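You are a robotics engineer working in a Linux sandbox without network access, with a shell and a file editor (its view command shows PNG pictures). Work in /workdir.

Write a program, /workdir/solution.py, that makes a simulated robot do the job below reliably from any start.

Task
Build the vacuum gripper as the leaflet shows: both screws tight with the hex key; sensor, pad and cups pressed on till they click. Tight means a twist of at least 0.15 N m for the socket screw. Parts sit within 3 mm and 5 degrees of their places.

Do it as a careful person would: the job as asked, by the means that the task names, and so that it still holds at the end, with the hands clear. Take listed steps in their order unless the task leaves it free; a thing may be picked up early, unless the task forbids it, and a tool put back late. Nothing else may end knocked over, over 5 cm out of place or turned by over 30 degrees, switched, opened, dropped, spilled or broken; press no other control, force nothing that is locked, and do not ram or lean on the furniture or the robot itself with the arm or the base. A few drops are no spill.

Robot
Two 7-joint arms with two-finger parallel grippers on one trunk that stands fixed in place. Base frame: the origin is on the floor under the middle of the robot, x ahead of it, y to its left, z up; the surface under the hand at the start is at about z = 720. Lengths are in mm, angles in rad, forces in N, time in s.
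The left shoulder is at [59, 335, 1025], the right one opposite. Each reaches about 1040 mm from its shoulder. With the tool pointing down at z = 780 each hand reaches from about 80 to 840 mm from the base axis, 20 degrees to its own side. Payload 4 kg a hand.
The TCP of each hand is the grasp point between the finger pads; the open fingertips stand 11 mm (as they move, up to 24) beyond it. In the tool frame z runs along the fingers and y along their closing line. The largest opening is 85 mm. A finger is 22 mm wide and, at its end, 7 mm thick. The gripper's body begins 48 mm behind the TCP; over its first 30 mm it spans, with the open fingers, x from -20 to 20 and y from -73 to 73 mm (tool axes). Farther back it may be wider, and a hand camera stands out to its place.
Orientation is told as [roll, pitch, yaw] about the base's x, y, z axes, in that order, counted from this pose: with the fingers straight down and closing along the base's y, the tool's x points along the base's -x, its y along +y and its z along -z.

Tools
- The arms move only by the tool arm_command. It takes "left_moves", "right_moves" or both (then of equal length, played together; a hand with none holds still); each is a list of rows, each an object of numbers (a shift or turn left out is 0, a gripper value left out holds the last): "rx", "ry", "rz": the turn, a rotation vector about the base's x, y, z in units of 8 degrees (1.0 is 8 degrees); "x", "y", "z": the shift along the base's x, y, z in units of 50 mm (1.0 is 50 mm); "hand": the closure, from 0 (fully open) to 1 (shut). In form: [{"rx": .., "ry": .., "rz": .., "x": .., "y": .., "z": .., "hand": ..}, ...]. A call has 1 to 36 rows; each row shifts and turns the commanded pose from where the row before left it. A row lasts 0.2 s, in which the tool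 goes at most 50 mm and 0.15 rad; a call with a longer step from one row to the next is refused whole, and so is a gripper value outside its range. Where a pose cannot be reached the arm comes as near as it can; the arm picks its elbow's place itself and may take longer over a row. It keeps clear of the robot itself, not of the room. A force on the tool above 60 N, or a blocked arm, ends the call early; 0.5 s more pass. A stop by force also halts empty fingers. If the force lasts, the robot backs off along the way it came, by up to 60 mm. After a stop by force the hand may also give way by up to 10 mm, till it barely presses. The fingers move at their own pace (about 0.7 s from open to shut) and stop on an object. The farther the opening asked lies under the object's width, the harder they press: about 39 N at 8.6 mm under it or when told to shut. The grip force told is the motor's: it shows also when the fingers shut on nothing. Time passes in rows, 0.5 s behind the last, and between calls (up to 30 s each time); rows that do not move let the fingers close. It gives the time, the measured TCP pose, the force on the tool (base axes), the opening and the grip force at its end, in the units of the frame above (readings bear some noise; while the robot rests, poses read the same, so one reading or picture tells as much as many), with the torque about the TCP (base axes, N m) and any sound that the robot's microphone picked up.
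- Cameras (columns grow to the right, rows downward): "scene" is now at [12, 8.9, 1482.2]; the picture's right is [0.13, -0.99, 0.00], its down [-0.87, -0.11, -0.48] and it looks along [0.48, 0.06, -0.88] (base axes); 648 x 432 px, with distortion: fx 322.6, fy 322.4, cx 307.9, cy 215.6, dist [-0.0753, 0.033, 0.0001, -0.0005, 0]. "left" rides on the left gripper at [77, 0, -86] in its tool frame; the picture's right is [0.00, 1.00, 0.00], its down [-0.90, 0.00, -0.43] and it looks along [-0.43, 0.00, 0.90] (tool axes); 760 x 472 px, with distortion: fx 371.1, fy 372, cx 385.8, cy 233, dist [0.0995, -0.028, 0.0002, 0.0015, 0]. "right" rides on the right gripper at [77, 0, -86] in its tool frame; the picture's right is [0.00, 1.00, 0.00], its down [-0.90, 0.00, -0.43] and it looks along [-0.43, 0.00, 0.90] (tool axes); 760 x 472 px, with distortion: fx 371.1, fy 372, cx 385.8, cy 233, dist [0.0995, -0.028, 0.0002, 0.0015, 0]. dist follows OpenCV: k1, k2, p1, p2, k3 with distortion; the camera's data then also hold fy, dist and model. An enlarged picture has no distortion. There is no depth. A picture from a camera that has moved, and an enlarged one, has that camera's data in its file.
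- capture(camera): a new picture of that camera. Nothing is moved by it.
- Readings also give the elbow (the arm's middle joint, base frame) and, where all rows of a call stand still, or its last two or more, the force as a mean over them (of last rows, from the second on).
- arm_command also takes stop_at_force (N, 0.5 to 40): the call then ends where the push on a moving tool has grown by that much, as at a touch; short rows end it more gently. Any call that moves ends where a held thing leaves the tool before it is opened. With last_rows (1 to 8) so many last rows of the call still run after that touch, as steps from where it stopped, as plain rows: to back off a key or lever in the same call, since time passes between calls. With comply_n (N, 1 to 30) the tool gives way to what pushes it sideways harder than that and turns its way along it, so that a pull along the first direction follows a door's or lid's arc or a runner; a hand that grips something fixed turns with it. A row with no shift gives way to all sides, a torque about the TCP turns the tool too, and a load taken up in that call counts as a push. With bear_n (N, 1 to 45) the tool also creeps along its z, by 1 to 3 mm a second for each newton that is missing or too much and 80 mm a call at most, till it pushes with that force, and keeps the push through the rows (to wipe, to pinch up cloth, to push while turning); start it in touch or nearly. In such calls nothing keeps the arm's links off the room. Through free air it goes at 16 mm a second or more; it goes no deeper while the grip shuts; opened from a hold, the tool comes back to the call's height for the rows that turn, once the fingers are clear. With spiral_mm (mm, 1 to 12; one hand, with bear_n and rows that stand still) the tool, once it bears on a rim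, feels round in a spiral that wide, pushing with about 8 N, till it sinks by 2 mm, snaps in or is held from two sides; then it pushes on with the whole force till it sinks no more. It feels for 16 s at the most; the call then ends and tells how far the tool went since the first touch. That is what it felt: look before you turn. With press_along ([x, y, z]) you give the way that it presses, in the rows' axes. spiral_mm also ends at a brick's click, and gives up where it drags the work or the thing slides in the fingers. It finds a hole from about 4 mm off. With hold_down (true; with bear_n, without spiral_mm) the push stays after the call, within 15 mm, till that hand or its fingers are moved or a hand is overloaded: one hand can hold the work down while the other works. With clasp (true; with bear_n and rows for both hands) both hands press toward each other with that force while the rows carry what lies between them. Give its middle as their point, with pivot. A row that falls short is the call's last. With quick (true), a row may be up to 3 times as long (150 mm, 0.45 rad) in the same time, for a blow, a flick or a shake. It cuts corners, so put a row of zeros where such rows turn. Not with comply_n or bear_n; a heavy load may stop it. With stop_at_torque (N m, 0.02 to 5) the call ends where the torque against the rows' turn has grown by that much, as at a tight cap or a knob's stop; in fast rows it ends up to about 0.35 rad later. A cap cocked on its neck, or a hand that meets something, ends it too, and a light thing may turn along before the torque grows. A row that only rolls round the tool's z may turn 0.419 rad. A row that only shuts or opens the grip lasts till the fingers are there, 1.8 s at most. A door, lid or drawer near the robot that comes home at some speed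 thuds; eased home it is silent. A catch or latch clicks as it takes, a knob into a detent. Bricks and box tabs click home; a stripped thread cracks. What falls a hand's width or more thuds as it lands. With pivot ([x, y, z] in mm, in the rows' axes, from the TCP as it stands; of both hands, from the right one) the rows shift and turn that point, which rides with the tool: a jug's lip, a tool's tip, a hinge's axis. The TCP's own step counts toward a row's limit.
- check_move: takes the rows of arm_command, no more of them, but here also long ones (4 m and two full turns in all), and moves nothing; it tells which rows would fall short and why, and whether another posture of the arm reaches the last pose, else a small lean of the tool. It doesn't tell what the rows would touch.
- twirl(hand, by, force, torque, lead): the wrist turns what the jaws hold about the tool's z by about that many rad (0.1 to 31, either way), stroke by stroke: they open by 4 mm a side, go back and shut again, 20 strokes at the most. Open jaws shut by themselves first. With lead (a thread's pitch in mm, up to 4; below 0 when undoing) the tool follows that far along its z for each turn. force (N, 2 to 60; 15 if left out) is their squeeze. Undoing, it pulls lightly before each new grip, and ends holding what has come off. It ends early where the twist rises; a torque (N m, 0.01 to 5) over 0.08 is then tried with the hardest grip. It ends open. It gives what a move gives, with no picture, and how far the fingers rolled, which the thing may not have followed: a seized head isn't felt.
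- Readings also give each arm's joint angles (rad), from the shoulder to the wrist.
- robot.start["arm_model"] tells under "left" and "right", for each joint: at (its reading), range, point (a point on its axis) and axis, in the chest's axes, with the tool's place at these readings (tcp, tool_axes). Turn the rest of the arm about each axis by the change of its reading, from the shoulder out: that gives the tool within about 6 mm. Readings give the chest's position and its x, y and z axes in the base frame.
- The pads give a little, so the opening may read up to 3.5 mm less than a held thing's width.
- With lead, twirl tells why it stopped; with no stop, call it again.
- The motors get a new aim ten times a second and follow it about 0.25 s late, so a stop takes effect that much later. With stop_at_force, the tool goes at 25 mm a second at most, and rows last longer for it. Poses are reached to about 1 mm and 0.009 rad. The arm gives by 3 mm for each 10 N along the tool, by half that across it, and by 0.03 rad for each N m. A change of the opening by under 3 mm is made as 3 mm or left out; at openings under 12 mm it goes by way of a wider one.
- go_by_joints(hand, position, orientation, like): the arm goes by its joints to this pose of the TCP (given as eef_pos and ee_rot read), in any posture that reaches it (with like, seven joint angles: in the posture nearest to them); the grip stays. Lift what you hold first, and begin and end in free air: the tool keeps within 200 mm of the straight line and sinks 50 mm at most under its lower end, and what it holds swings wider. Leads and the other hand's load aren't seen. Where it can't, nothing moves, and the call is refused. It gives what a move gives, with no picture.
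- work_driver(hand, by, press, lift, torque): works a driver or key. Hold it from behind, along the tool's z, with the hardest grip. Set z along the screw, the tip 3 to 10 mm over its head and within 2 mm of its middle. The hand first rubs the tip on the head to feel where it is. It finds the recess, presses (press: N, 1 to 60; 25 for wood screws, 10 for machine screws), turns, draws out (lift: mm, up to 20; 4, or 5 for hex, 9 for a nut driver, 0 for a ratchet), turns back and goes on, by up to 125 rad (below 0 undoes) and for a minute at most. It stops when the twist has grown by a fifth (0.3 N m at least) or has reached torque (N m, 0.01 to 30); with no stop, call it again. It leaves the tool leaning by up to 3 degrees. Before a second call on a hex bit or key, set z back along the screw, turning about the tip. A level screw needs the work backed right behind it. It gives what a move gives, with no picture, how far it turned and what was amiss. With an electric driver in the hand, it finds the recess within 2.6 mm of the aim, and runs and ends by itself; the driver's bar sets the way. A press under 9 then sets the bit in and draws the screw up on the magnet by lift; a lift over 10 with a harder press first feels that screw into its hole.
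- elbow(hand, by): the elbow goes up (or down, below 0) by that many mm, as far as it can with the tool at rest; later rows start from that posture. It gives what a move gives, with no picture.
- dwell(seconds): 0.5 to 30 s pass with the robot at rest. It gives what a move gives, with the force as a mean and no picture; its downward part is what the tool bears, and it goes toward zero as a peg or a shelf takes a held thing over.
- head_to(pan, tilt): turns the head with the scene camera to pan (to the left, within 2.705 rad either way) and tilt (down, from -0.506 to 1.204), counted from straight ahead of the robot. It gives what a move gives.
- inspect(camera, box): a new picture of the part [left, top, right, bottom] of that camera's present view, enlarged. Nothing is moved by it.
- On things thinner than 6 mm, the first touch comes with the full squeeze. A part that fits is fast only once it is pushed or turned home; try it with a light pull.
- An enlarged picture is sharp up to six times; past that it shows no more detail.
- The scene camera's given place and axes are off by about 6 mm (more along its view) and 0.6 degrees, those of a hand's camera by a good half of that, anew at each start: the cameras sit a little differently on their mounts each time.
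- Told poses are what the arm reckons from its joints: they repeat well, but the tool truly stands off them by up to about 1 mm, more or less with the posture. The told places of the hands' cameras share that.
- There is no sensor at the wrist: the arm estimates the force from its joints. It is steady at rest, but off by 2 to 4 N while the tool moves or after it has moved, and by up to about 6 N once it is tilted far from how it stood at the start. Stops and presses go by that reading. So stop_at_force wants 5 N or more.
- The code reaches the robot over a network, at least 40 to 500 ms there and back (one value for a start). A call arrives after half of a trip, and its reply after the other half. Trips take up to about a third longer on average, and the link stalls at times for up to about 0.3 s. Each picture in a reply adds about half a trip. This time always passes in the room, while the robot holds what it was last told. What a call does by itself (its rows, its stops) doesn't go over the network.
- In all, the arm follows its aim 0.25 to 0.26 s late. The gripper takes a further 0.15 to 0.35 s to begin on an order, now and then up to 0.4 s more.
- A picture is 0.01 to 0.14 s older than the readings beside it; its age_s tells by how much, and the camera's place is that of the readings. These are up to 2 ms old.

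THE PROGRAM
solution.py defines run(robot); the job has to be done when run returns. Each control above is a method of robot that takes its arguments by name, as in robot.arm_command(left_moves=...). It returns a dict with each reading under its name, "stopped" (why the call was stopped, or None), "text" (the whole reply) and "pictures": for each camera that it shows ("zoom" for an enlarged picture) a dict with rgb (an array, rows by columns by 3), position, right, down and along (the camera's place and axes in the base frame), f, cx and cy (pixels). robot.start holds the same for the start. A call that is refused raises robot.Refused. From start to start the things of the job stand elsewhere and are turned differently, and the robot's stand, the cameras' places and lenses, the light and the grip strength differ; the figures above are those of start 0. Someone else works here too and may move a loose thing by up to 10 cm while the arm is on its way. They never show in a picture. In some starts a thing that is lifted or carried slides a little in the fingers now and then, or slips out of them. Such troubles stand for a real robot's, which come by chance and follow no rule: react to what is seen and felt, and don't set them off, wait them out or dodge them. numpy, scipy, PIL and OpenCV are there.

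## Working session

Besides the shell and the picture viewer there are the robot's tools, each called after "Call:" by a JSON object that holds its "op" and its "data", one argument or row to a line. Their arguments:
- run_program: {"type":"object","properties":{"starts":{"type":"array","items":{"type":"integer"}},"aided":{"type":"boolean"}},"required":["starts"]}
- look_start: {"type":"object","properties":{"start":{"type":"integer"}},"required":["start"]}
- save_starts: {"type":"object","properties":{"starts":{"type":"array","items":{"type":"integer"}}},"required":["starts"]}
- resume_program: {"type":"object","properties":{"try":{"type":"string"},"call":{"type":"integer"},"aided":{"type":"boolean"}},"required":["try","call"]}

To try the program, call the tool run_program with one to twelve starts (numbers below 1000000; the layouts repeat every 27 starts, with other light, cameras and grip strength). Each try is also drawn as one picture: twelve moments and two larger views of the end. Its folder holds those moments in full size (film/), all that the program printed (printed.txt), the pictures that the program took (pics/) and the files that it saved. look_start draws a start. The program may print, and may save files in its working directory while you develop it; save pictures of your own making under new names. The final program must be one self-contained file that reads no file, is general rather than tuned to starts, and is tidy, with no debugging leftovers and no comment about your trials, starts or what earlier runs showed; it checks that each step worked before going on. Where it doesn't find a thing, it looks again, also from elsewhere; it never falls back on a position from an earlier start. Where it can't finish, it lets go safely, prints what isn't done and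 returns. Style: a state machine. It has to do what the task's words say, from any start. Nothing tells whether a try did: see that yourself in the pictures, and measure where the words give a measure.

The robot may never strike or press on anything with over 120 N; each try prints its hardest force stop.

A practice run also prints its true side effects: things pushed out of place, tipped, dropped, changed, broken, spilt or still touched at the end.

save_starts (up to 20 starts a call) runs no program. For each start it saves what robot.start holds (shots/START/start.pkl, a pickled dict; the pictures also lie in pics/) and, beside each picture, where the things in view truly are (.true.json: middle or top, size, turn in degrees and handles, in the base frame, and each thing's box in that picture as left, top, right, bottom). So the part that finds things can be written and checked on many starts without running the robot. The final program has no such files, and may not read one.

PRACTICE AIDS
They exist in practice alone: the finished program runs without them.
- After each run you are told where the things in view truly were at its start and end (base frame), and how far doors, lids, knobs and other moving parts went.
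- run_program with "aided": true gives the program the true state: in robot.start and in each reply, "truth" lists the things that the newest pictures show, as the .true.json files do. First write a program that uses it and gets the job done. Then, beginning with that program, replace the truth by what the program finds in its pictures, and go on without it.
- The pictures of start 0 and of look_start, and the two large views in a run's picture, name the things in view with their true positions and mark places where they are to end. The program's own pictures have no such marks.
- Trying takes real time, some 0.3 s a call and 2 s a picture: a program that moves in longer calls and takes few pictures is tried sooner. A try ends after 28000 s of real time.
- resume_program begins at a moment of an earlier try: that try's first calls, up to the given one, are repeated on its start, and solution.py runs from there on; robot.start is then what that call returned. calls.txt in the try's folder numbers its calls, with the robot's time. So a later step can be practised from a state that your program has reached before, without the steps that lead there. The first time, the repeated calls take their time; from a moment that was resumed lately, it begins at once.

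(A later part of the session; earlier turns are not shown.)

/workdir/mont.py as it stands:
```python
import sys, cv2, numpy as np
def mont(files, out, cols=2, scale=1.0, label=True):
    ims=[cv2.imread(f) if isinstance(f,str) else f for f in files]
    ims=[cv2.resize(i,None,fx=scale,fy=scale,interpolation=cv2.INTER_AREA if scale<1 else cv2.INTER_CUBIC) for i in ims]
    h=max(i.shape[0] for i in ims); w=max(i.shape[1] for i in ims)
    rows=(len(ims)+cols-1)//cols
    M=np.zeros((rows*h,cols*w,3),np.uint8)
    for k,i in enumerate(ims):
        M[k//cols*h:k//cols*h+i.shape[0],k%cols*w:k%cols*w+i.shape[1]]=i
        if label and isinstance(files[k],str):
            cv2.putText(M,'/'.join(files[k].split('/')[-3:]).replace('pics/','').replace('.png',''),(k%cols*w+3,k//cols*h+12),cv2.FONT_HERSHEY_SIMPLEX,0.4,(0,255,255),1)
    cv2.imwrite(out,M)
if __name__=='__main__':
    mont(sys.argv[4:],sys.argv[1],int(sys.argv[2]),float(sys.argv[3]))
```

View /workdir/v/a.png

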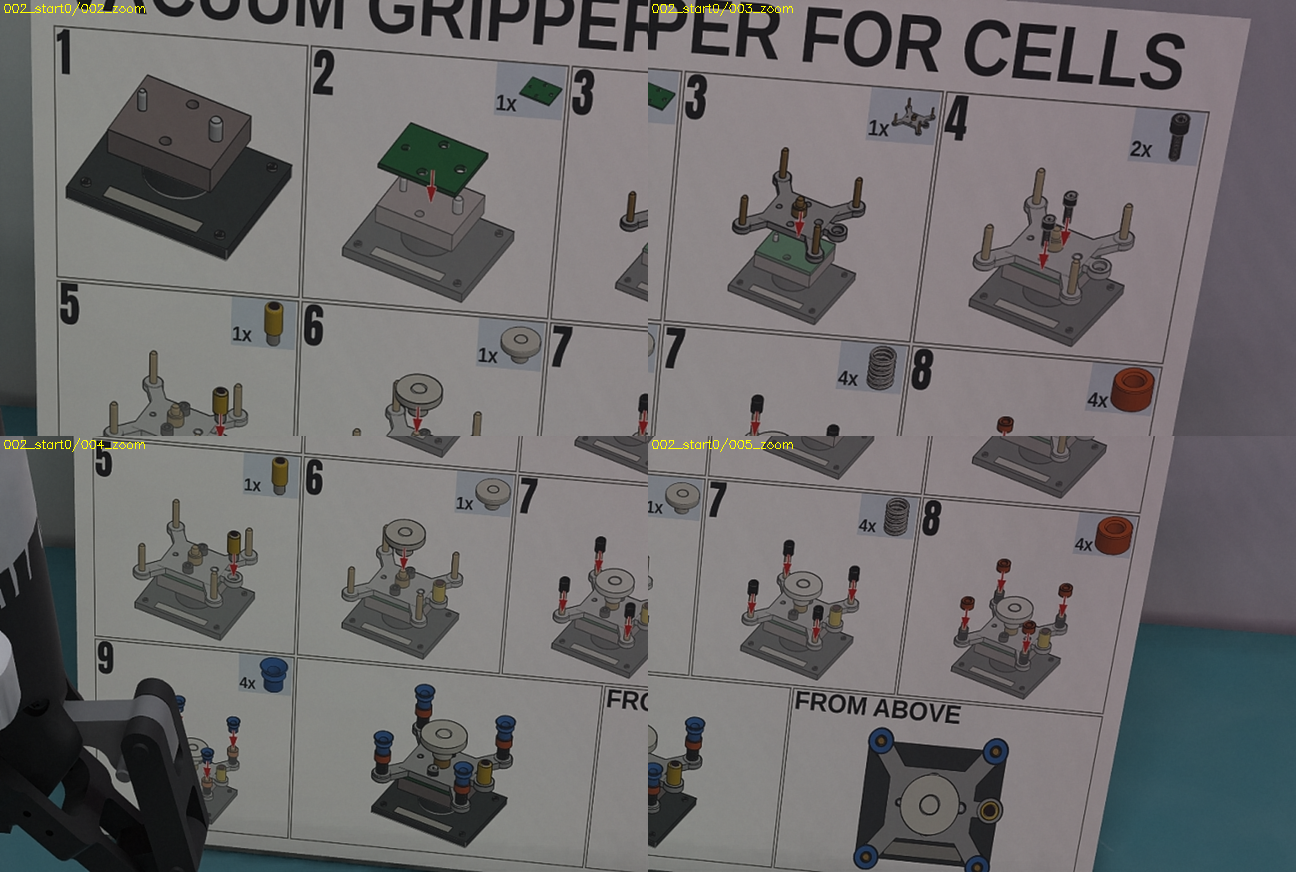

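View /workdir/v/b.png

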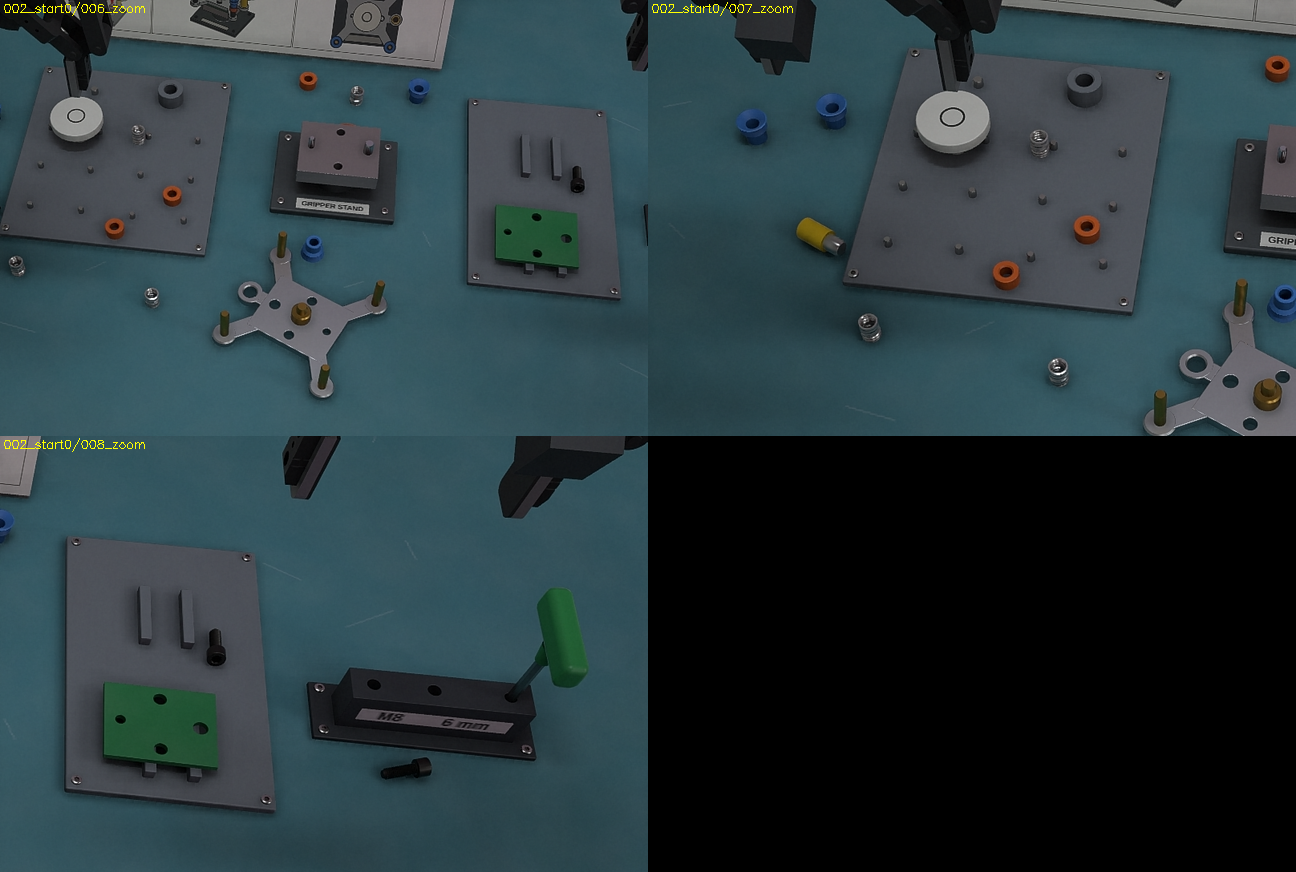

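```bash
cd /workdir; python3 - <<'EOF'
import json,pickle,glob,collections
for s in range(20):
    st=pickle.load(open(f'shots/{s}/start.pkl','rb'))
    th={}
    for c in ('scene','left','right'):
        for t in json.load(open(f'shots/{s}/pics/000_{c}.true.json'))['things']:
            th[(t['name'],tuple(t['centre']))]=t
    print('== start',s,st['left_eef_pos'],st['right_eef_pos'],st['head pan, tilt'], st['chest position'])
    by=collections.defaultdict(list)
    for (n,c),t in th.items(): by[n].append('(%d,%d,%d y%d t%d)'%(*c,t['yaw'],t['tilt']))
    for n in sorted(by): print('   ',n,' '.join(by[n]))
EOF
```

```text
== start 0 [498.6, 215.6, 980.3] [489.2, -237.3, 1060.0] [0.131, 1.068] [0.1, -0.1, 1024.8]
    cell sensor (568,305,728 y64 t90)
    flange gasket (588,-221,736 y-91 t0)
    gripper plate (477,-8,741 y65 t0)
    guide collar (550,173,731 y105 t0) (702,-39,729 y-108 t36) (767,6,725 y-18 t0) (596,125,731 y41 t0)
    lifting pad (666,230,739 y-60 t0)
    socket screw (667,-264,731 y57 t81) (579,-389,725 y104 t81)
    stem spring (499,257,728 y112 t0) (665,169,734 y101 t0) (480,126,728 y-118 t0) (750,-45,728 y-100 t0)
    suction cup (761,-107,729 y57 t0) (679,324,729 y121 t0)
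== start 1 [422.5, 179.9, 1078.4] [435.6, -146.7, 1048.3] [-0.134, 1.066] [-0.1, 0.2, 1024.7]
    cell sensor (670,69,728 y39 t90)
    flange gasket (534,-188,736 y-92 t0)
    gripper plate (467,-116,748 y65 t6)
    guide collar (534,397,725 y-84 t0) (604,-114,731 y-179 t0) (459,47,725 y-109 t0) (678,299,731 y-101 t0)
    lifting pad (698,-9,733 y159 t0)
    socket screw (500,-306,725 y115 t81) (647,-89,725 y62 t81)
    stem spring (632,-56,728 y-10 t0) (611,154,734 y-121 t0) (390,140,728 y-28 t0) (701,202,734 y84 t0)
    suction cup (609,398,729 y-134 t0) (479,95,729 y130 t0)
== start 2 [434.0, 151.6, 1056.1] [479.5, -256.3, 1000.7] [0.106, 0.937] [0.0, 0.0, 1024.5]
    cell sensor (674,52,728 y172 t90)
    flange gasket (559,-189,734 y-90 t11)
    gripper plate (605,-50,748 y178 t7)
    guide collar (398,85,725 y-151 t0) (661,-219,731 y33 t0) (698,197,731 y16 t0) (466,105,725 y-18 t0)
    lifting pad (699,421,733 y-137 t0)
    socket screw (660,-336,725 y1 t81) (652,-139,731 y37 t81)
    stem spring (714,94,728 y28 t0) (464,208,728 y105 t0) (829,244,728 y96 t0) (442,-11,728 y108 t0)
    suction cup (514,170,735 y-98 t0) (505,57,729 y64 t0)
== start 3 [431.8, 159.7, 1063.7] [463.3, -283.7, 1084.3] [-0.03, 1.021] [0.1, -0.0, 1024.9]
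    cell sensor (484,18,728 y-176 t90)
    flange gasket (525,-280,736 y-90 t0)
    gripper plate (625,-223,750 y32 t7)
    guide collar (712,44,728 y-92 t26) (641,30,729 y-177 t31) (493,-133,725 y-109 t0) (587,157,731 y-162 t0)
    lifting pad (723,210,737 y-88 t50)
    socket screw (654,-512,725 y-10 t81) (489,-370,725 y172 t81)
    stem spring (582,91,734 y-19 t0) (568,279,728 y-35 t0) (506,-20,728 y-177 t0) (549,126,734 y153 t0)
    suction cup (373,52,729 y-155 t0) (529,83,735 y46 t0)
== start 4 [448.3, 100.7, 1056.8] [500.7, -376.6, 1045.3] [-0.106, 0.967] [0.1, -0.2, 1024.7]
    cell sensor (595,339,728 y-150 t90)
    flange gasket (523,-237,736 y-91 t0)
    gripper plate (648,-232,755 y-93 t0)
    guide collar (655,9,728 y89 t24) (708,32,725 y-91 t0) (506,-88,725 y-61 t0) (442,68,725 y-62 t0)
    lifting pad (704,309,737 y149 t50)
    socket screw (449,-320,725 y172 t81) (628,-356,725 y144 t81)
    stem spring (663,162,734 y97 t0) (507,41,728 y-97 t0) (550,-57,736 y-124 t0) (425,27,728 y-61 t0)
    suction cup (377,74,729 y13 t0) (477,-14,729 y-84 t0)
== start 5 [452.2, 301.4, 1061.8] [433.4, -153.3, 1087.4] [0.086, 0.997] [0.1, -0.0, 1024.8]
    cell sensor (752,309,728 y123 t90)
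    flange gasket (517,-126,736 y-92 t0)
    gripper plate (645,-43,752 y-121 t2)
    guide collar (448,-7,725 y-122 t0) (668,411,725 y-109 t0) (325,183,725 y147 t0) (627,463,725 y112 t0)
    lifting pad (546,253,739 y96 t0)
    socket screw (666,-290,725 y138 t81) (430,-146,725 y-57 t81)
    stem spring (533,145,728 y9 t0) (476,416,728 y-63 t0) (669,458,728 y146 t0) (631,301,734 y81 t0)
    suction cup (460,312,729 y-101 t81) (654,158,729 y-169 t0)
== start 6 [451.5, 85.6, 1086.1] [484.4, -351.7, 1019.8] [-0.07, 0.939] [0.2, 0.2, 1024.8]
    cell sensor (585,-213,728 y42 t90)
    flange gasket (575,-330,736 y-90 t0)
    gripper plate (690,-332,755 y-90 t0)
    guide collar (525,-138,725 y142 t0) (601,-128,733 y85 t0) (399,61,725 y35 t0) (463,-97,725 y-139 t0)
    lifting pad (630,-15,739 y24 t0)
    socket screw (679,-250,725 y-26 t81) (505,-224,725 y117 t81)
    stem spring (810,137,728 y-147 t0) (472,54,728 y18 t0) (702,138,734 y140 t0) (696,87,734 y-86 t0)
    suction cup (732,-147,729 y-32 t0) (435,112,729 y-45 t0)
== start 7 [441.7, 128.7, 1042.8] [430.8, -160.8, 1088.4] [-0.089, 0.944] [0.0, 0.0, 1024.9]
    cell sensor (428,34,728 y125 t90)
    flange gasket (544,-239,736 y-93 t0)
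    gripper plate (679,-345,745 y119 t3)
    guide collar (687,-78,725 y150 t0) (487,-150,725 y30 t0) (548,-51,733 y94 t0) (647,215,731 y35 t0)
    lifting pad (799,280,733 y-150 t0)
    socket screw (631,-127,725 y14 t81) (574,-108,725 y81 t81)
    stem spring (394,-106,728 y137 t0) (511,-14,728 y162 t0) (682,0,728 y-78 t0) (539,134,734 y122 t0)
    suction cup (474,-46,729 y-1 t0) (504,27,729 y149 t0)
== start 8 [438.3, 138.4, 1068.6] [456.5, -294.8, 1073.4] [-0.037, 0.991] [-0.1, -0.1, 1024.6]
    cell sensor (498,56,728 y71 t90)
    flange gasket (525,-230,736 y-90 t0)
    gripper plate (616,-146,746 y-169 t4)
    guide collar (707,23,725 y120 t0) (359,71,725 y-31 t0) (670,254,731 y108 t0) (431,-41,725 y177 t0)
    lifting pad (496,-19,733 y76 t0)
    socket screw (662,-303,729 y-55 t65) (512,-299,729 y-135 t101)
    stem spring (452,225,728 y-57 t0) (524,338,728 y-52 t0) (513,-81,728 y0 t0) (406,-160,728 y64 t0)
    suction cup (664,103,735 y103 t0) (526,120,735 y161 t0)
== start 9 [513.1, 180.2, 1008.6] [464.1, -283.5, 1078.9] [0.072, 0.915] [-0.1, 0.0, 1024.8]
    cell sensor (637,121,734 y-21 t90)
    flange gasket (572,-228,736 y-95 t0)
    gripper plate (700,-145,748 y179 t1)
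    guide collar (565,-19,725 y-7 t0) (558,-127,725 y83 t0) (746,86,731 y112 t0) (642,185,731 y141 t0)
    lifting pad (641,360,733 y-65 t0)
    socket screw (608,-191,731 y-109 t81) (567,-379,725 y-109 t81)
    stem spring (694,18,736 y105 t0) (535,32,728 y128 t0) (450,325,728 y89 t0) (706,181,734 y29 t0)
    suction cup (596,-66,737 y-103 t0) (810,252,729 y-80 t0)
== start 10 [472.4, 268.9, 1066.2] [517.8, -163.2, 1006.6] [0.068, 0.908] [-0.1, -0.2, 1024.7]
    cell sensor (693,42,728 y69 t90)
    flange gasket (525,-180,736 y-90 t0)
    gripper plate (646,-265,746 y-86 t2)
    guide collar (549,282,731 y15 t0) (697,109,725 y118 t0) (497,0,725 y166 t0) (489,81,725 y-7 t0)
    lifting pad (659,430,733 y1 t0)
    socket screw (587,-32,733 y135 t81) (497,-244,731 y-129 t81)
    stem spring (734,298,728 y-80 t0) (823,211,728 y39 t0) (521,-57,728 y11 t0) (583,-135,734 y-65 t0)
    suction cup (433,251,729 y-10 t0) (505,28,729 y62 t180)
== start 11 [443.3, 120.8, 1057.0] [508.2, -193.1, 994.7] [-0.084, 0.958] [-0.0, -0.1, 1024.9]
    cell sensor (743,-142,728 y-137 t90)
    flange gasket (630,-275,736 y-104 t0)
    gripper plate (515,-88,745 y-54 t3)
    guide collar (443,253,725 y5 t0) (733,-37,725 y-113 t0) (719,307,725 y-148 t0) (495,79,725 y64 t0)
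    lifting pad (640,112,739 y5 t0)
    socket screw (720,-263,736 y89 t107) (710,-430,725 y-1 t81)
    stem spring (825,275,728 y86 t0) (712,176,734 y13 t0) (782,-4,728 y9 t0) (476,37,728 y88 t0)
    suction cup (404,65,729 y-112 t0) (634,24,729 y-102 t0)
== start 12 [523.4, 146.2, 988.2] [489.9, -235.1, 1062.9] [-0.049, 0.946] [0.0, 0.1, 1024.9]
    cell sensor (427,131,728 y36 t90)
    flange gasket (528,-283,736 y-100 t0)
    gripper plate (654,-280,755 y-92 t0)
    guide collar (648,178,731 y100 t0) (636,125,731 y-171 t0) (556,120,731 y84 t0) (475,212,725 y-20 t0)
    lifting pad (476,-78,733 y-110 t0)
    socket screw (464,-170,725 y166 t81) (611,-412,725 y-21 t81)
    stem spring (632,84,734 y-68 t0) (589,275,728 y81 t0) (448,267,728 y-42 t0) (541,-180,728 y-41 t0)
    suction cup (582,-187,729 y-100 t0) (444,61,729 y62 t79)
== start 13 [441.3, 129.7, 1070.2] [503.4, -204.0, 1029.3] [0.038, 0.918] [-0.0, 0.1, 1024.7]
    cell sensor (571,122,728 y-13 t90)
    flange gasket (521,-174,736 y-85 t0)
    gripper plate (642,-186,755 y-88 t0)
    guide collar (537,256,731 y17 t0) (715,-54,725 y7 t0) (627,146,731 y-97 t0) (719,201,725 y68 t0)
    lifting pad (506,-3,733 y28 t0)
    socket screw (671,-309,725 y142 t81) (607,-47,729 y-120 t103)
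    stem spring (827,297,728 y-169 t0) (520,117,727 y-10 t90) (608,187,734 y136 t0) (444,185,728 y10 t0)
    suction cup (700,-2,729 y106 t0) (717,101,729 y125 t0)
== start 14 [512.5, 178.2, 987.1] [423.2, -180.0, 1080.9] [0.093, 0.96] [-0.0, 0.0, 1024.8]
    cell sensor (475,165,730 y161 t98)
    flange gasket (656,-227,736 y-78 t0)
    gripper plate (482,-80,745 y-108 t3)
    guide collar (386,211,725 y-121 t0) (724,93,725 y177 t0) (680,-48,725 y-67 t0) (790,164,725 y-16 t0)
    lifting pad (565,58,733 y-178 t0)
    socket screw (700,-356,725 y-31 t81) (480,-219,728 y-30 t96)
    stem spring (479,342,728 y-132 t0) (546,177,734 y-28 t0) (683,1,728 y44 t0) (574,332,728 y-74 t0)
    suction cup (723,-19,729 y172 t0) (411,77,729 y-81 t0)
== start 15 [375.1, 30.7, 1031.3] [579.4, -403.6, 981.8] [-0.07, 0.942] [-0.1, -0.0, 1025.0]
    cell sensor (756,210,728 y-15 t90)
    flange gasket (522,-272,736 y-88 t0)
    gripper plate (666,-330,750 y95 t9)
    guide collar (705,-27,725 y-133 t0) (505,114,731 y-85 t0) (448,176,725 y167 t0) (412,-118,725 y-27 t0)
    lifting pad (496,-54,733 y-157 t0)
    socket screw (627,-442,725 y-91 t81) (519,-354,728 y-31 t98)
    stem spring (488,-170,728 y115 t0) (790,250,728 y-135 t0) (625,87,734 y-161 t0) (395,-153,728 y-104 t0)
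    suction cup (684,-89,729 y-8 t180) (725,309,729 y-25 t0)
== start 16 [530.2, 120.7, 1023.9] [457.9, -428.5, 1086.6] [-0.161, 0.944] [-0.1, -0.0, 1024.8]
    cell sensor (654,192,734 y37 t90)
    flange gasket (575,-280,736 y-90 t0)
    gripper plate (673,-198,746 y4 t5)
    guide collar (441,2,725 y-164 t0) (749,309,725 y94 t0) (476,111,725 y82 t0) (751,21,725 y41 t0)
    lifting pad (744,-83,733 y112 t0)
    socket screw (561,-498,725 y-15 t81) (696,-313,734 y-32 t68)
    stem spring (420,69,728 y-149 t0) (566,252,728 y-14 t0) (768,-168,728 y-64 t0) (550,-175,728 y-79 t0)
    suction cup (475,187,729 y62 t0) (717,117,735 y-92 t0)
== start 17 [522.3, 152.5, 995.7] [485.9, -243.3, 1035.8] [-0.077, 0.918] [-0.1, 0.2, 1024.7]
    cell sensor (645,46,728 y53 t90)
    flange gasket (575,-230,736 y-90 t0)
    gripper plate (694,-253,754 y71 t9)
    guide collar (607,248,731 y96 t0) (588,-45,729 y-52 t37) (733,66,725 y-164 t0) (431,212,725 y-61 t0)
    lifting pad (633,350,733 y62 t0)
    socket screw (707,-441,725 y155 t81) (587,-322,725 y106 t82)
    stem spring (764,-13,728 y-63 t0) (780,237,728 y-145 t0) (685,150,734 y140 t0) (437,115,728 y-65 t0)
    suction cup (751,106,735 y-136 t0) (532,-22,729 y-168 t0)
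== start 18 [437.1, 142.4, 1073.2] [533.6, -329.5, 1007.6] [-0.014, 0.955] [-0.1, -0.0, 1024.8]
    cell sensor (646,347,728 y-36 t90)
    flange gasket (566,-236,733 y-88 t10)
    gripper plate (687,-335,745 y171 t3)
    guide collar (458,201,725 y-166 t0) (483,74,725 y69 t0) (717,330,725 y154 t0) (392,-25,725 y26 t0)
    lifting pad (451,311,733 y-3 t0)
    socket screw (561,-159,729 y122 t65) (683,-230,731 y-83 t82)
    stem spring (419,-70,728 y-38 t0) (682,31,728 y-91 t0) (593,63,728 y50 t0) (701,167,734 y60 t0)
    suction cup (507,-17,729 y44 t0) (589,330,729 y-114 t0)
== start 19 [499.9, 212.6, 985.6] [417.5, -193.1, 1083.9] [-0.098, 0.892] [-0.1, 0.0, 1024.8]
    cell sensor (558,-172,728 y-2 t90)
    flange gasket (657,-283,734 y-89 t12)
    gripper plate (751,-169,748 y12 t1)
    guide collar (646,-73,733 y7 t0) (856,269,725 y-101 t0) (771,146,731 y-23 t0) (513,153,725 y-8 t0)
    lifting pad (692,45,739 y-142 t0)
    socket screw (576,-449,725 y99 t81) (598,-216,731 y166 t78)
    stem spring (795,288,728 y-63 t0) (458,115,728 y148 t0) (592,78,734 y66 t0) (661,285,728 y-101 t0)
    suction cup (824,85,729 y-53 t80) (546,114,729 y-87 t180)
```

```bash
cd /workdir; python3 - <<'EOF'
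import cv2
from mont import mont
for k in range(2):
    ims=[cv2.imread(f'shots/{s}/pics/000_scene.png') for s in range(k*10,k*10+10)]
    print([i.shape for i in ims])
    mont([f'shots/{s}/pics/000_scene.png' for s in range(k*10,k*10+9)],f'v/s{k}.png',3,0.9)
EOF
```

```text
[(432, 648, 3), (432, 648, 3), (432, 648, 3), (432, 648, 3), (432, 648, 3), (432, 648, 3), (432, 648, 3), (432, 648, 3), (432, 648, 3), (432, 648, 3)]
[(432, 648, 3), (432, 648, 3), (432, 648, 3), (432, 648, 3), (432, 648, 3), (432, 648, 3), (432, 648, 3), (432, 648, 3), (432, 648, 3), (432, 648, 3)]
```

View /workdir/v/s0.png

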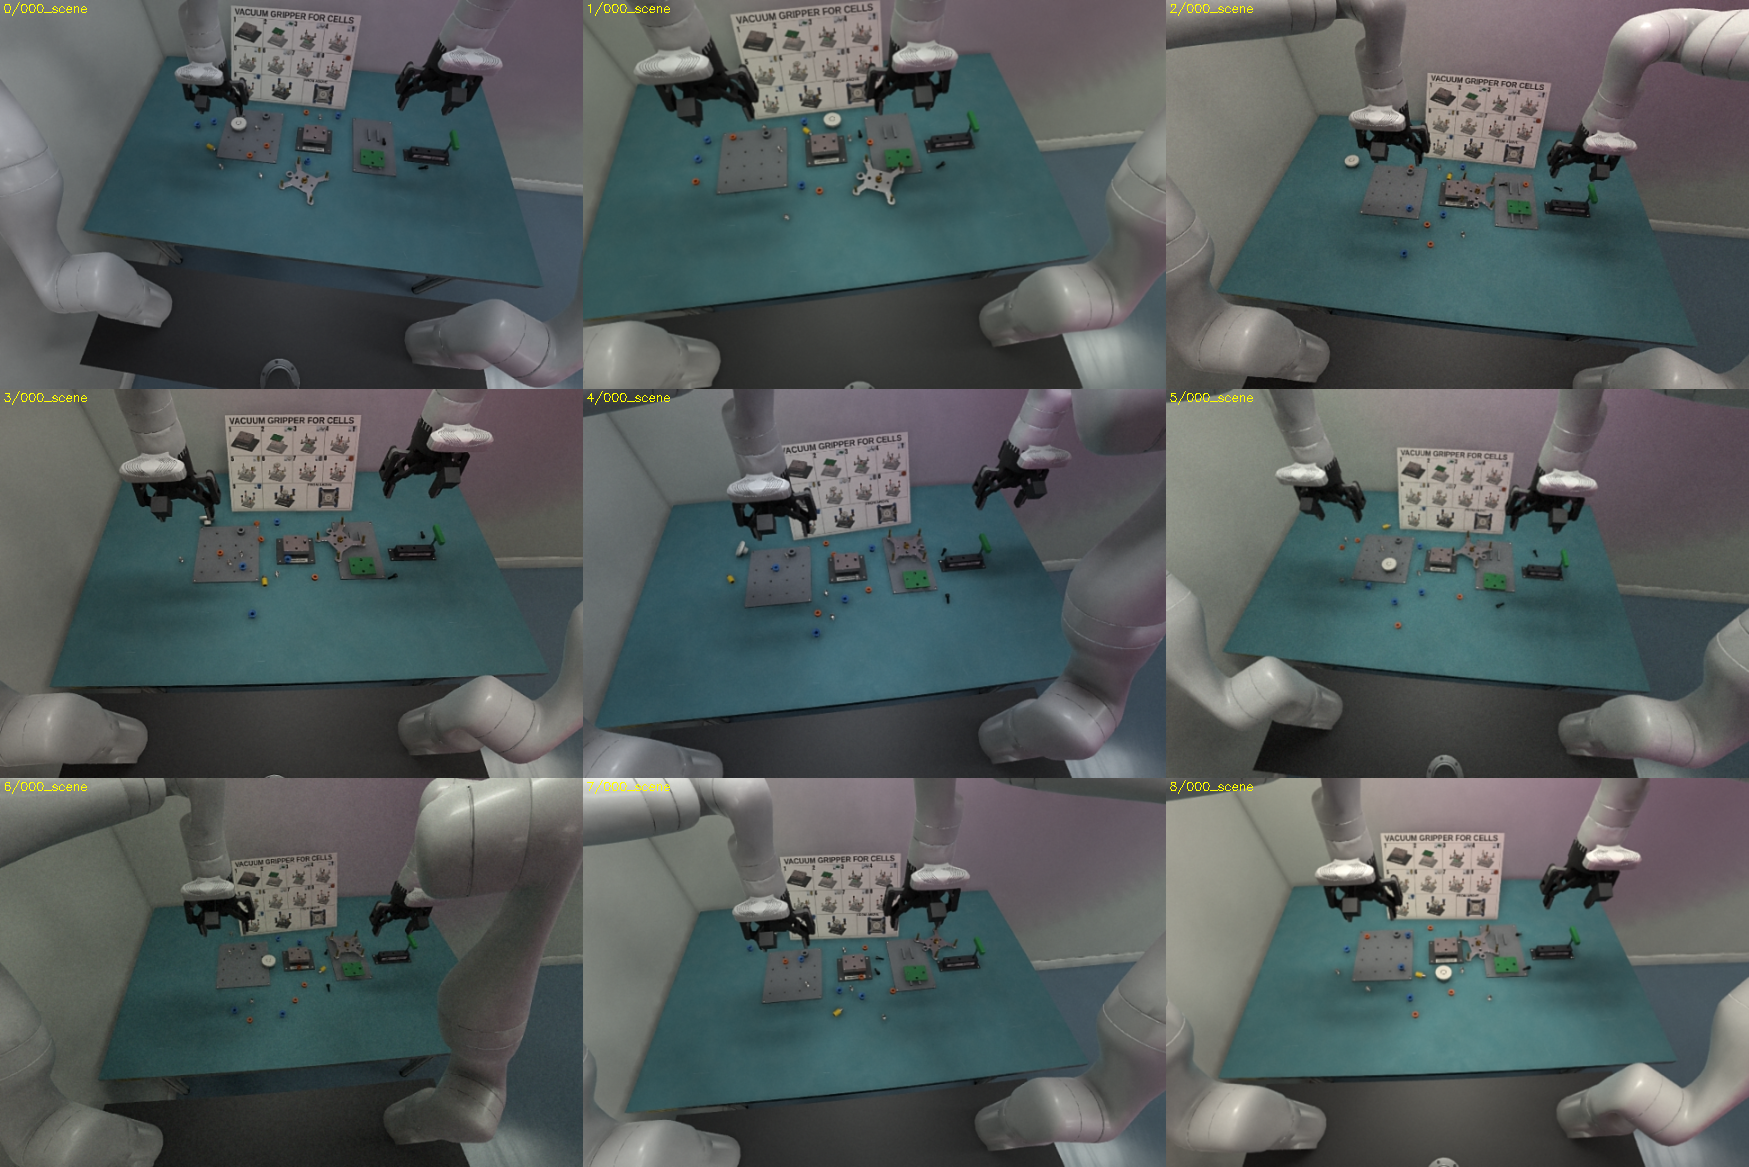

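```bash
cd /workdir; pip list 2>/dev/null | head -40; cat > lib0.py <<'EOF'
import numpy as np, time
from scipy.spatial.transform import Rotation as Rot
R0=np.diag([-1.,1,-1])
def rot(yaw=0,pitch=0,roll=0):
    return Rot.from_euler('z',yaw).as_matrix()@Rot.from_euler('y',pitch).as_matrix()@Rot.from_euler('x',roll).as_matrix()@R0
class B:
    def __init__(s,robot):
        s.r=robot; s.last=robot.start; s.st=dict(robot.start)
    def upd(s,r):
        s.last=r; s.st.update(r); return r
    def pose(s,h):
        return np.array(s.st[h+'_eef_pos']), Rot.from_euler('xyz',s.st[h+'_ee_rot']).as_matrix()@R0
    def rows(s,h,p,R,v=40,w=0.13,hand=None):
        p0,Rc=s.pose(h)
        if R is None: R=Rc
        d=np.array(p)-p0; rv=Rot.from_matrix(R@Rc.T).as_rotvec()
        n=int(max(1,np.ceil(np.linalg.norm(d)/v),np.ceil(np.linalg.norm(rv)/w)))
        row=dict(zip(('x','y','z','rx','ry','rz'),[*(d/n/50),*(rv/n/np.radians(8))]))
        row={k:float(x) for k,x in row.items()}
        if hand is not None: row['hand']=hand
        return [dict(row) for _ in range(n)]
    def go(s,h,p,R=None,v=40,w=0.13,hand=None,still=0,**kw):
        t=time.time()
        r=s.upd(s.r.arm_command(**{h+'_moves':s.rows(h,p,R,v,w,hand)+[{}]*still},**kw))
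        q,Rq=s.pose(h)
        print('go',h,np.round(p,1),'err',np.round(q-p,1),'rerr',None if R is None else np.round(Rot.from_matrix(Rq@R.T).as_rotvec(),3),'F',r[h+'_wrist_force'],'open',r[h+'_opening'],r[h+'_grip_force'],'stop',r['stopped'],'t',r['time_s'],'real %.1f'%(time.time()-t),list(r.get('pictures',{})))
        return r
    def grip(s,h,c,n=1):
        r=s.upd(s.r.arm_command(**{h+'_moves':[{'hand':c}]*n}))
        print('grip',h,c,r[h+'_opening'],r[h+'_grip_force'],r[h+'_wrist_force'],r['time_s'])
        return r
EOF
cat > solution.py <<'EOF'
import sys,os,time
print(os.getcwd(), os.listdir('.'))
sys.path.insert(0,'/workdir')
from lib0 import *
def run(robot):
    b=B(robot)
    r=b.go('left',[600,200,900],rot())
    print(r['text'])
    print([k for k in r])
    b.go('left',[600,200,900],rot())
    b.go('left',[600,200,900],rot(),still=2)
    for i in range(3):
        r=b.upd(robot.arm_command(left_moves=[{}]));print(r['left_eef_pos'],r['left_ee_rot'],r['time_s'])
    for i in range(4):
        r=b.upd(robot.arm_command(left_moves=[{'x':0.01}]));print(r['left_eef_pos'],r['left_ee_rot'],r['time_s'])
    for c in (0.25,0.5,0.75,0.9,1.0,0.0):
        b.grip('left',c)
    t=time.time()
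    r=robot.capture(camera='left');print(r['text'],time.time()-t, {k:v for k,v in r['pictures']['left'].items() if k!='rgb'})
EOF
```

```text
(no output)
```

Call:
{"op": "run_program", "data": {
  "starts": [0],
  "aided": true
}}

```text
start 0: the program ran to its end; ended at 18 s after 17 calls; force stops 0; side effects: none; picture: runs/003_start0/film.png
truly, at the start (base frame, mm): flange gasket middle [588.0, -221.0, 736.0], turned -91.0 degrees; gripper plate middle [477.0, -8.0, 741.0], turned 65.0 degrees; stem spring middle [499.0, 257.0, 728.0], turned 112.0 degrees; guide collar middle [550.0, 173.0, 731.0], turned 105.0 degrees; stem spring middle [665.0, 169.0, 734.0], turned 101.0 degrees; guide collar middle [702.0, -39.0, 729.0], turned -108.0 degrees; stem spring middle [480.0, 126.0, 728.0], turned -118.0 degrees; guide collar middle [767.0, 6.0, 725.0], turned -18.0 degrees; stem spring middle [750.0, -45.0, 728.0], turned -100.0 degrees; guide collar middle [596.0, 125.0, 731.0], turned 41.0 degrees; lifting pad middle [666.0, 230.0, 739.0], turned -60.0 degrees; cell sensor middle [568.0, 305.0, 728.0], turned 64.0 degrees; socket screw middle [667.0, -264.0, 731.0], turned 57.0 degrees; socket screw middle [579.0, -389.0, 725.0], turned 104.0 degrees; suction cup middle [761.0, -107.0, 729.0], turned 57.0 degrees; suction cup middle [679.0, 324.0, 729.0], turned 121.0 degrees
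truly, at the end (base frame, mm): flange gasket middle [588.0, -221.0, 736.0], turned -91.0 degrees; gripper plate middle [477.0, -8.0, 741.0], turned 65.0 degrees; stem spring middle [499.0, 257.0, 728.0], turned 112.0 degrees; guide collar middle [550.0, 173.0, 731.0], turned 105.0 degrees; stem spring middle [665.0, 169.0, 734.0], turned 101.0 degrees; guide collar middle [702.0, -39.0, 729.0], turned -108.0 degrees; stem spring middle [480.0, 126.0, 728.0], turned -118.0 degrees; guide collar middle [767.0, 6.0, 725.0], turned -18.0 degrees; stem spring middle [750.0, -45.0, 728.0], turned -100.0 degrees; guide collar middle [596.0, 125.0, 731.0], turned 41.0 degrees; lifting pad middle [666.0, 230.0, 739.0], turned -60.0 degrees; cell sensor middle [568.0, 305.0, 728.0], turned 64.0 degrees; socket screw middle [667.0, -264.0, 731.0], turned 57.0 degrees; socket screw middle [579.0, -389.0, 725.0], turned 104.0 degrees; suction cup middle [761.0, -107.0, 729.0], turned 57.0 degrees; suction cup middle [679.0, 324.0, 729.0], turned 121.0 degrees
stop None t 1.4 real 0.8 []
time_s: 1.4
left_eef_pos: [600.4, 199.4, 899.3]
left_ee_rot: [0.0, 0.001, 0.0]
left_wrist_force: [0.8, 0.1, 0.1]
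left_wrist_torque: [-0.02, 0.28, -0.21]
left_opening: 85.0
left_grip_force: 0.1
left_joint angles: [-0.098, 0.803, -0.651, 1.295, 0.485, 1.203, 2.564]
left_elbow: [358.1, 365.9, 1319.9]
right_eef_pos: [489.1, -237.4, 1060.0]
right_ee_rot: [0.0, -0.002, -0.002]
right_wrist_force: [0.5, -1.0, 0.2]
right_wrist_torque: [0.13, 0.1, -0.06]
right_opening: 85.0
right_grip_force: 0.1
right_joint angles: [-0.48, 0.55, -1.176, 1.412, 0.506, 1.504, 2.468]
right_elbow: [247.2, -437.0, 1387.0]
left joints allow a turn about the tool's z of: [0.698, -6.283]
chest position: [0.1, -0.1, 1024.8]
chest axes: [[1.0, 0.0, 0.0], [0.0, 1.0, 0.0], [0.0, 0.0, 1.0]]
head pan, tilt: [0.131, 1.068]
['stopped', 'text', 'time_s', 'left_eef_pos', 'left_ee_rot', 'left_wrist_force', 'left_wrist_torque', 'left_opening', 'left_grip_force', 'left_joint angles', 'left_elbow', 'right_eef_pos', 'right_ee_rot', 'right_wrist_force', 'right_wrist_torque', 'right_opening', 'right_grip_force', 'right_joint angles', 'right_elbow', "left joints allow a turn about the tool's z of", 'chest position', 'chest axes', 'head pan, tilt', 'truth', 'pictures']
go left [600 200 900] err [-0.3  1.1  0.5] rerr [-0.001 -0.002 -0.   ] F [1.1, -1.0, 0.6] open 85.0 0.1 stop None t 2.3 real 0.5 []
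go left [600 200 900] err [-0.1 -0.2 -0.2] rerr [-0.001 -0.002 -0.   ] F [-0.5, -0.5, -0.2] open 85.0 0.0 stop None t 3.5 real 1.0 []
[599.9, 199.8, 900.0] [-0.001, -0.002, 0.0] 4.4
[599.9, 199.8, 900.0] [-0.001, -0.002, 0.0] 5.2
[599.9, 199.8, 900.0] [-0.001, -0.002, 0.0] 6.1
[599.9, 199.8, 900.0] [-0.001, -0.002, 0.0] 7.0
[600.9, 199.9, 899.9] [-0.001, -0.002, 0.0] 7.8
[600.7, 199.8, 900.1] [-0.001, -0.002, 0.0] 8.7
[601.7, 199.9, 900.0] [-0.001, -0.002, 0.0] 9.5
grip left 0.25 64.4 0.1 [1.5, -1.2, -0.5] 10.8
grip left 0.5 42.5 0.1 [1.6, -1.2, -0.5] 12.0
grip left 0.75 21.1 0.1 [1.5, -1.2, -0.5] 13.3
grip left 0.9 8.6 0.0 [1.5, -1.2, -0.5] 14.5
grip left 1.0 0.0 31.1 [1.6, -1.2, -0.5] 15.8
grip left 0.0 85.0 0.0 [1.6, -1.2, -0.5] 17.6
taken 0.8825473785400391 {'position': array([524.6, 199.8, 985.7]), 'right': array([-2.0e-04,  1.0e+00, -1.5e-03]), 'down': array([9.019e-01, 8.000e-04, 4.319e-01]), 'along': array([ 0.4319, -0.0012, -0.9019]), 'f': 371.1, 'cx': 385.8, 'cy': 233.0, 'fy': 372.0, 'dist': array([ 0.0995, -0.028 ,  0.0002,  0.0015,  0.    ]), 'model': 'radial', 'age_s': 0.1}
```

```bash
cd /workdir; cat >> lib0.py <<'EOF'
CAM=np.array([77.,0,-86]); AL=np.array([-0.43,0,0.9]); AL/=np.linalg.norm(AL)
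def viewpose(target,yaw,pitch,dist):
    R=rot(yaw,pitch)
    return np.array(target)-R@(CAM+AL*dist),R
def zoom(b,h,mag,c=None):
    w,hh=760/mag/2,472/mag/2
    cx,cy=(385,233) if c is None else c
    return b.r.inspect(camera=h,box=[int(cx-w),int(cy-hh),int(cx+w),int(cy+hh)])
EOF
cat > solution.py <<'EOF'
import sys,os,time
sys.path.insert(0,'/workdir')
from lib0 import *
def run(robot):
    b=B(robot)
    def see(h,t,yaw,pitch,dist,mag):
        p,R=viewpose(t,yaw,pitch,dist)
        b.go(h,p,R,still=2)
        r=zoom(b,h,mag); print('   zoom',t,r['pictures']['zoom']['f'],r['pictures']['zoom']['rgb'].shape)
    see('left',[650,0,765],0,0,220,2.5)
    see('left',[650,0,765],0,-0.5,220,2.5)
    see('left',[477,-8,730],0,0,220,1.7)
    see('left',[477,-8,735],0,-0.6,220,2.0)
    see('left',[477,-8,740],0,-0.6,220,5.0)
    see('left',[568,305,728],0,0,180,5)
    see('left',[679,324,729],0,-0.7,200,6)
    see('left',[550,173,731],0,-0.7,200,6)
    see('left',[499,257,728],0,-0.7,200,6)
    see('left',[666,230,739],0,-0.8,220,5)
    see('left',[543,-13,729],0,-0.3,220,6)
    b.go('left',[500,250,1000],rot())
    see('right',[579,-389,725],0,0,240,6)
    see('right',[588,-221,736],0,0,200,3)
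    see('right',[620,-400,780],0,-0.6,300,2)
EOF
```

```text
(no output)
```

Call:
{"op": "run_program", "data": {
  "starts": [0]
}}

```text
start 0: the program ran to its end; ended at 39 s after 29 calls; force stops 0; side effects: none; picture: runs/004_start0/film.png
truly, at the start (base frame, mm): flange gasket middle [588.0, -221.0, 736.0], turned -91.0 degrees; gripper plate middle [477.0, -8.0, 741.0], turned 65.0 degrees; stem spring middle [499.0, 257.0, 728.0], turned 112.0 degrees; guide collar middle [550.0, 173.0, 731.0], turned 105.0 degrees; stem spring middle [665.0, 169.0, 734.0], turned 101.0 degrees; guide collar middle [702.0, -39.0, 729.0], turned -108.0 degrees; stem spring middle [480.0, 126.0, 728.0], turned -118.0 degrees; guide collar middle [767.0, 6.0, 725.0], turned -18.0 degrees; stem spring middle [750.0, -45.0, 728.0], turned -100.0 degrees; guide collar middle [596.0, 125.0, 731.0], turned 41.0 degrees; lifting pad middle [666.0, 230.0, 739.0], turned -60.0 degrees; cell sensor middle [568.0, 305.0, 728.0], turned 64.0 degrees; socket screw middle [667.0, -264.0, 731.0], turned 57.0 degrees; socket screw middle [579.0, -389.0, 725.0], turned 104.0 degrees; suction cup middle [761.0, -107.0, 729.0], turned 57.0 degrees; suction cup middle [679.0, 324.0, 729.0], turned 121.0 degrees
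truly, at the end (base frame, mm): flange gasket middle [588.0, -221.0, 736.0], turned -91.0 degrees; gripper plate middle [477.0, -8.0, 741.0], turned 65.0 degrees; stem spring middle [499.0, 257.0, 728.0], turned 112.0 degrees; guide collar middle [550.0, 173.0, 731.0], turned 105.0 degrees; stem spring middle [665.0, 169.0, 734.0], turned 101.0 degrees; guide collar middle [702.0, -39.0, 729.0], turned -108.0 degrees; stem spring middle [480.0, 126.0, 728.0], turned -118.0 degrees; guide collar middle [767.0, 6.0, 725.0], turned -18.0 degrees; stem spring middle [750.0, -45.0, 728.0], turned -100.0 degrees; guide collar middle [596.0, 125.0, 731.0], turned 41.0 degrees; lifting pad middle [666.0, 230.0, 739.0], turned -60.0 degrees; cell sensor middle [568.0, 305.0, 728.0], turned 64.0 degrees; socket screw middle [667.0, -264.0, 731.0], turned 57.0 degrees; socket screw middle [579.0, -389.0, 725.0], turned 104.0 degrees; suction cup middle [761.0, -107.0, 729.0], turned 57.0 degrees; suction cup middle [679.0, 324.0, 729.0], turned 121.0 degrees
1.2  0.2  0.6] rerr [ 0.004  0.001 -0.003] F [2.3, 1.4, -1.6] open 85.0 0.0 stop None t 4.7 real 1.7 []
   zoom [650, 0, 765] 936.0 (473, 760, 3)
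go left [459.2  -8.  842.5] err [-0.2  0.2  0.3] rerr [-0.004  0.002  0.003] F [0.4, 0.0, -0.5] open 85.0 0.0 stop None t 6.8 real 1.0 []
   zoom [477, -8, 730] 642.9 (473, 760, 3)
go left [398.7  -8.  817.8] err [ 0.4 -0.2 -0.7] rerr [ 0.    -0.002  0.002] F [2.3, 2.0, -2.8] open 85.0 0.1 stop None t 9.3 real 1.5 []
   zoom [477, -8, 735] 752.3 (473, 760, 3)
go left [398.7  -8.  822.8] err [ 0.4 -0.1  0.3] rerr [ 0.    -0.002  0.002] F [3.9, 2.7, -1.7] open 85.0 0.1 stop None t 10.8 real 1.3 []
   zoom [477, -8, 740] 1854.2 (473, 760, 3)
go left [567.4 305.  804.4] err [-0.9  0.8 -1. ] rerr [ 0.     0.002 -0.001] F [-0.6, -1.0, 0.0] open 85.0 0.0 stop None t 14.1 real 1.9 []
   zoom [568, 305, 728] 1854.2 (473, 760, 3)
go left [611.1 324.  795.3] err [ 0.3 -0.4  0.8] rerr [ 0.     0.003 -0.004] F [4.1, 2.6, -1.5] open 85.0 0.1 stop None t 17.1 real 1.5 []
   zoom [679, 324, 729] 2226.8 (473, 760, 3)
go left [482.1 173.  797.3] err [-0.7 -0.3 -0.7] rerr [-0.002 -0.003  0.006] F [1.9, 2.0, -1.7] open 85.0 0.1 stop None t 19.4 real 1.5 []
   zoom [550, 173, 731] 2226.8 (473, 760, 3)
go left [431.1 257.  794.3] err [ 34.3 -55.6   2.1] rerr [-0.     0.     0.002] F [3.3, 2.3, -3.0] open 85.0 0.0 stop None t 22.3 real 2.4 []
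   zoom [499, 257, 728] 2226.8 (473, 760, 3)
go left [572.9 230.  804.6] err [-0.3 -0.2  0.1] rerr [ 0.003 -0.001  0.001] F [1.7, 2.2, -2.3] open 85.0 0.0 stop None t 24.2 real 1.0 []
   zoom [666, 230, 739] 1854.2 (473, 760, 3)
go left [492.7 -13.  831.2] err [-0.  -0.8  0.2] rerr [-0.002 -0.002  0.003] F [1.3, 2.1, -1.1] open 85.0 0.1 stop None t 26.9 real 1.4 []
   zoom [543, -13, 729] 2226.8 (473, 760, 3)
go left [ 500  250 1000] err [-0.1 -0.4 -1.3] rerr [-0.002  0.003 -0.005] F [-0.3, 0.3, -1.0] open 85.0 0.1 stop None t 30.3 real 2.5 []
go right [ 552.5 -389.   855.6] err [-0.2 -0.4 -0.6] rerr [-0.    -0.002 -0.002] F [-0.1, -0.7, -0.8] open 85.0 0.2 stop None t 32.7 real 1.4 []
   zoom [579, -389, 725] 2226.8 (473, 760, 3)
go right [ 578.8 -221.   830.5] err [0.  0.9 0.1] rerr [-0.    -0.002 -0.002] F [0.9, -4.8, -0.9] open 85.0 0.1 stop None t 35.0 real 1.4 []
   zoom [588, -221, 736] 1125.2 (473, 760, 3)
go right [ 472.5 -400.   902.9] err [-0.2 -0.7  0.3] rerr [0.002 0.006 0.006] F [-0.3, -2.6, 0.8] open 85.0 0.1 stop None t 38.6 real 3.5 []
   zoom [620, -400, 780] 752.3 (473, 760, 3)
```

```bash
cd /workdir; P=runs/004_start0/pics; python3 mont.py v/a.png 2 1 $P/00[1-5]_zoom.png $P/013_zoom.png;  python3 mont.py v/b.png 2 0.8 $P/00[6-9]_zoom.png $P/01[0124]_zoom.png
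```

```text
[ WARN:0@0.027] global loadsave.cpp:275 findDecoder imread_('runs/004_start0/pics/013_zoom.png'): can't open/read file: check file path/integrity
Traceback (most recent call last):
  File "/workdir/mont.py", line 14, in <module>
    mont(sys.argv[4:],sys.argv[1],int(sys.argv[2]),float(sys.argv[3]))
    ~~~~^^^^^^^^^^^^^^^^^^^^^^^^^^^^^^^^^^^^^^^^^^^^^^^^^^^^^^^^^^^^^^
  File "/workdir/mont.py", line 4, in mont
    ims=[cv2.resize(i,None,fx=scale,fy=scale,interpolation=cv2.INTER_AREA if scale<1 else cv2.INTER_CUBIC) for i in ims]
         ~~~~~~~~~~^^^^^^^^^^^^^^^^^^^^^^^^^^^^^^^^^^^^^^^^^^^^^^^^^^^^^^^^^^^^^^^^^^^^^^^^^^^^^^^^^^^^^^^
cv2.error: OpenCV(4.12.0) /io/opencv/modules/imgproc/src/resize.cpp:4208: error: (-215:Assertion failed) !ssize.empty() in function 'resize'
```

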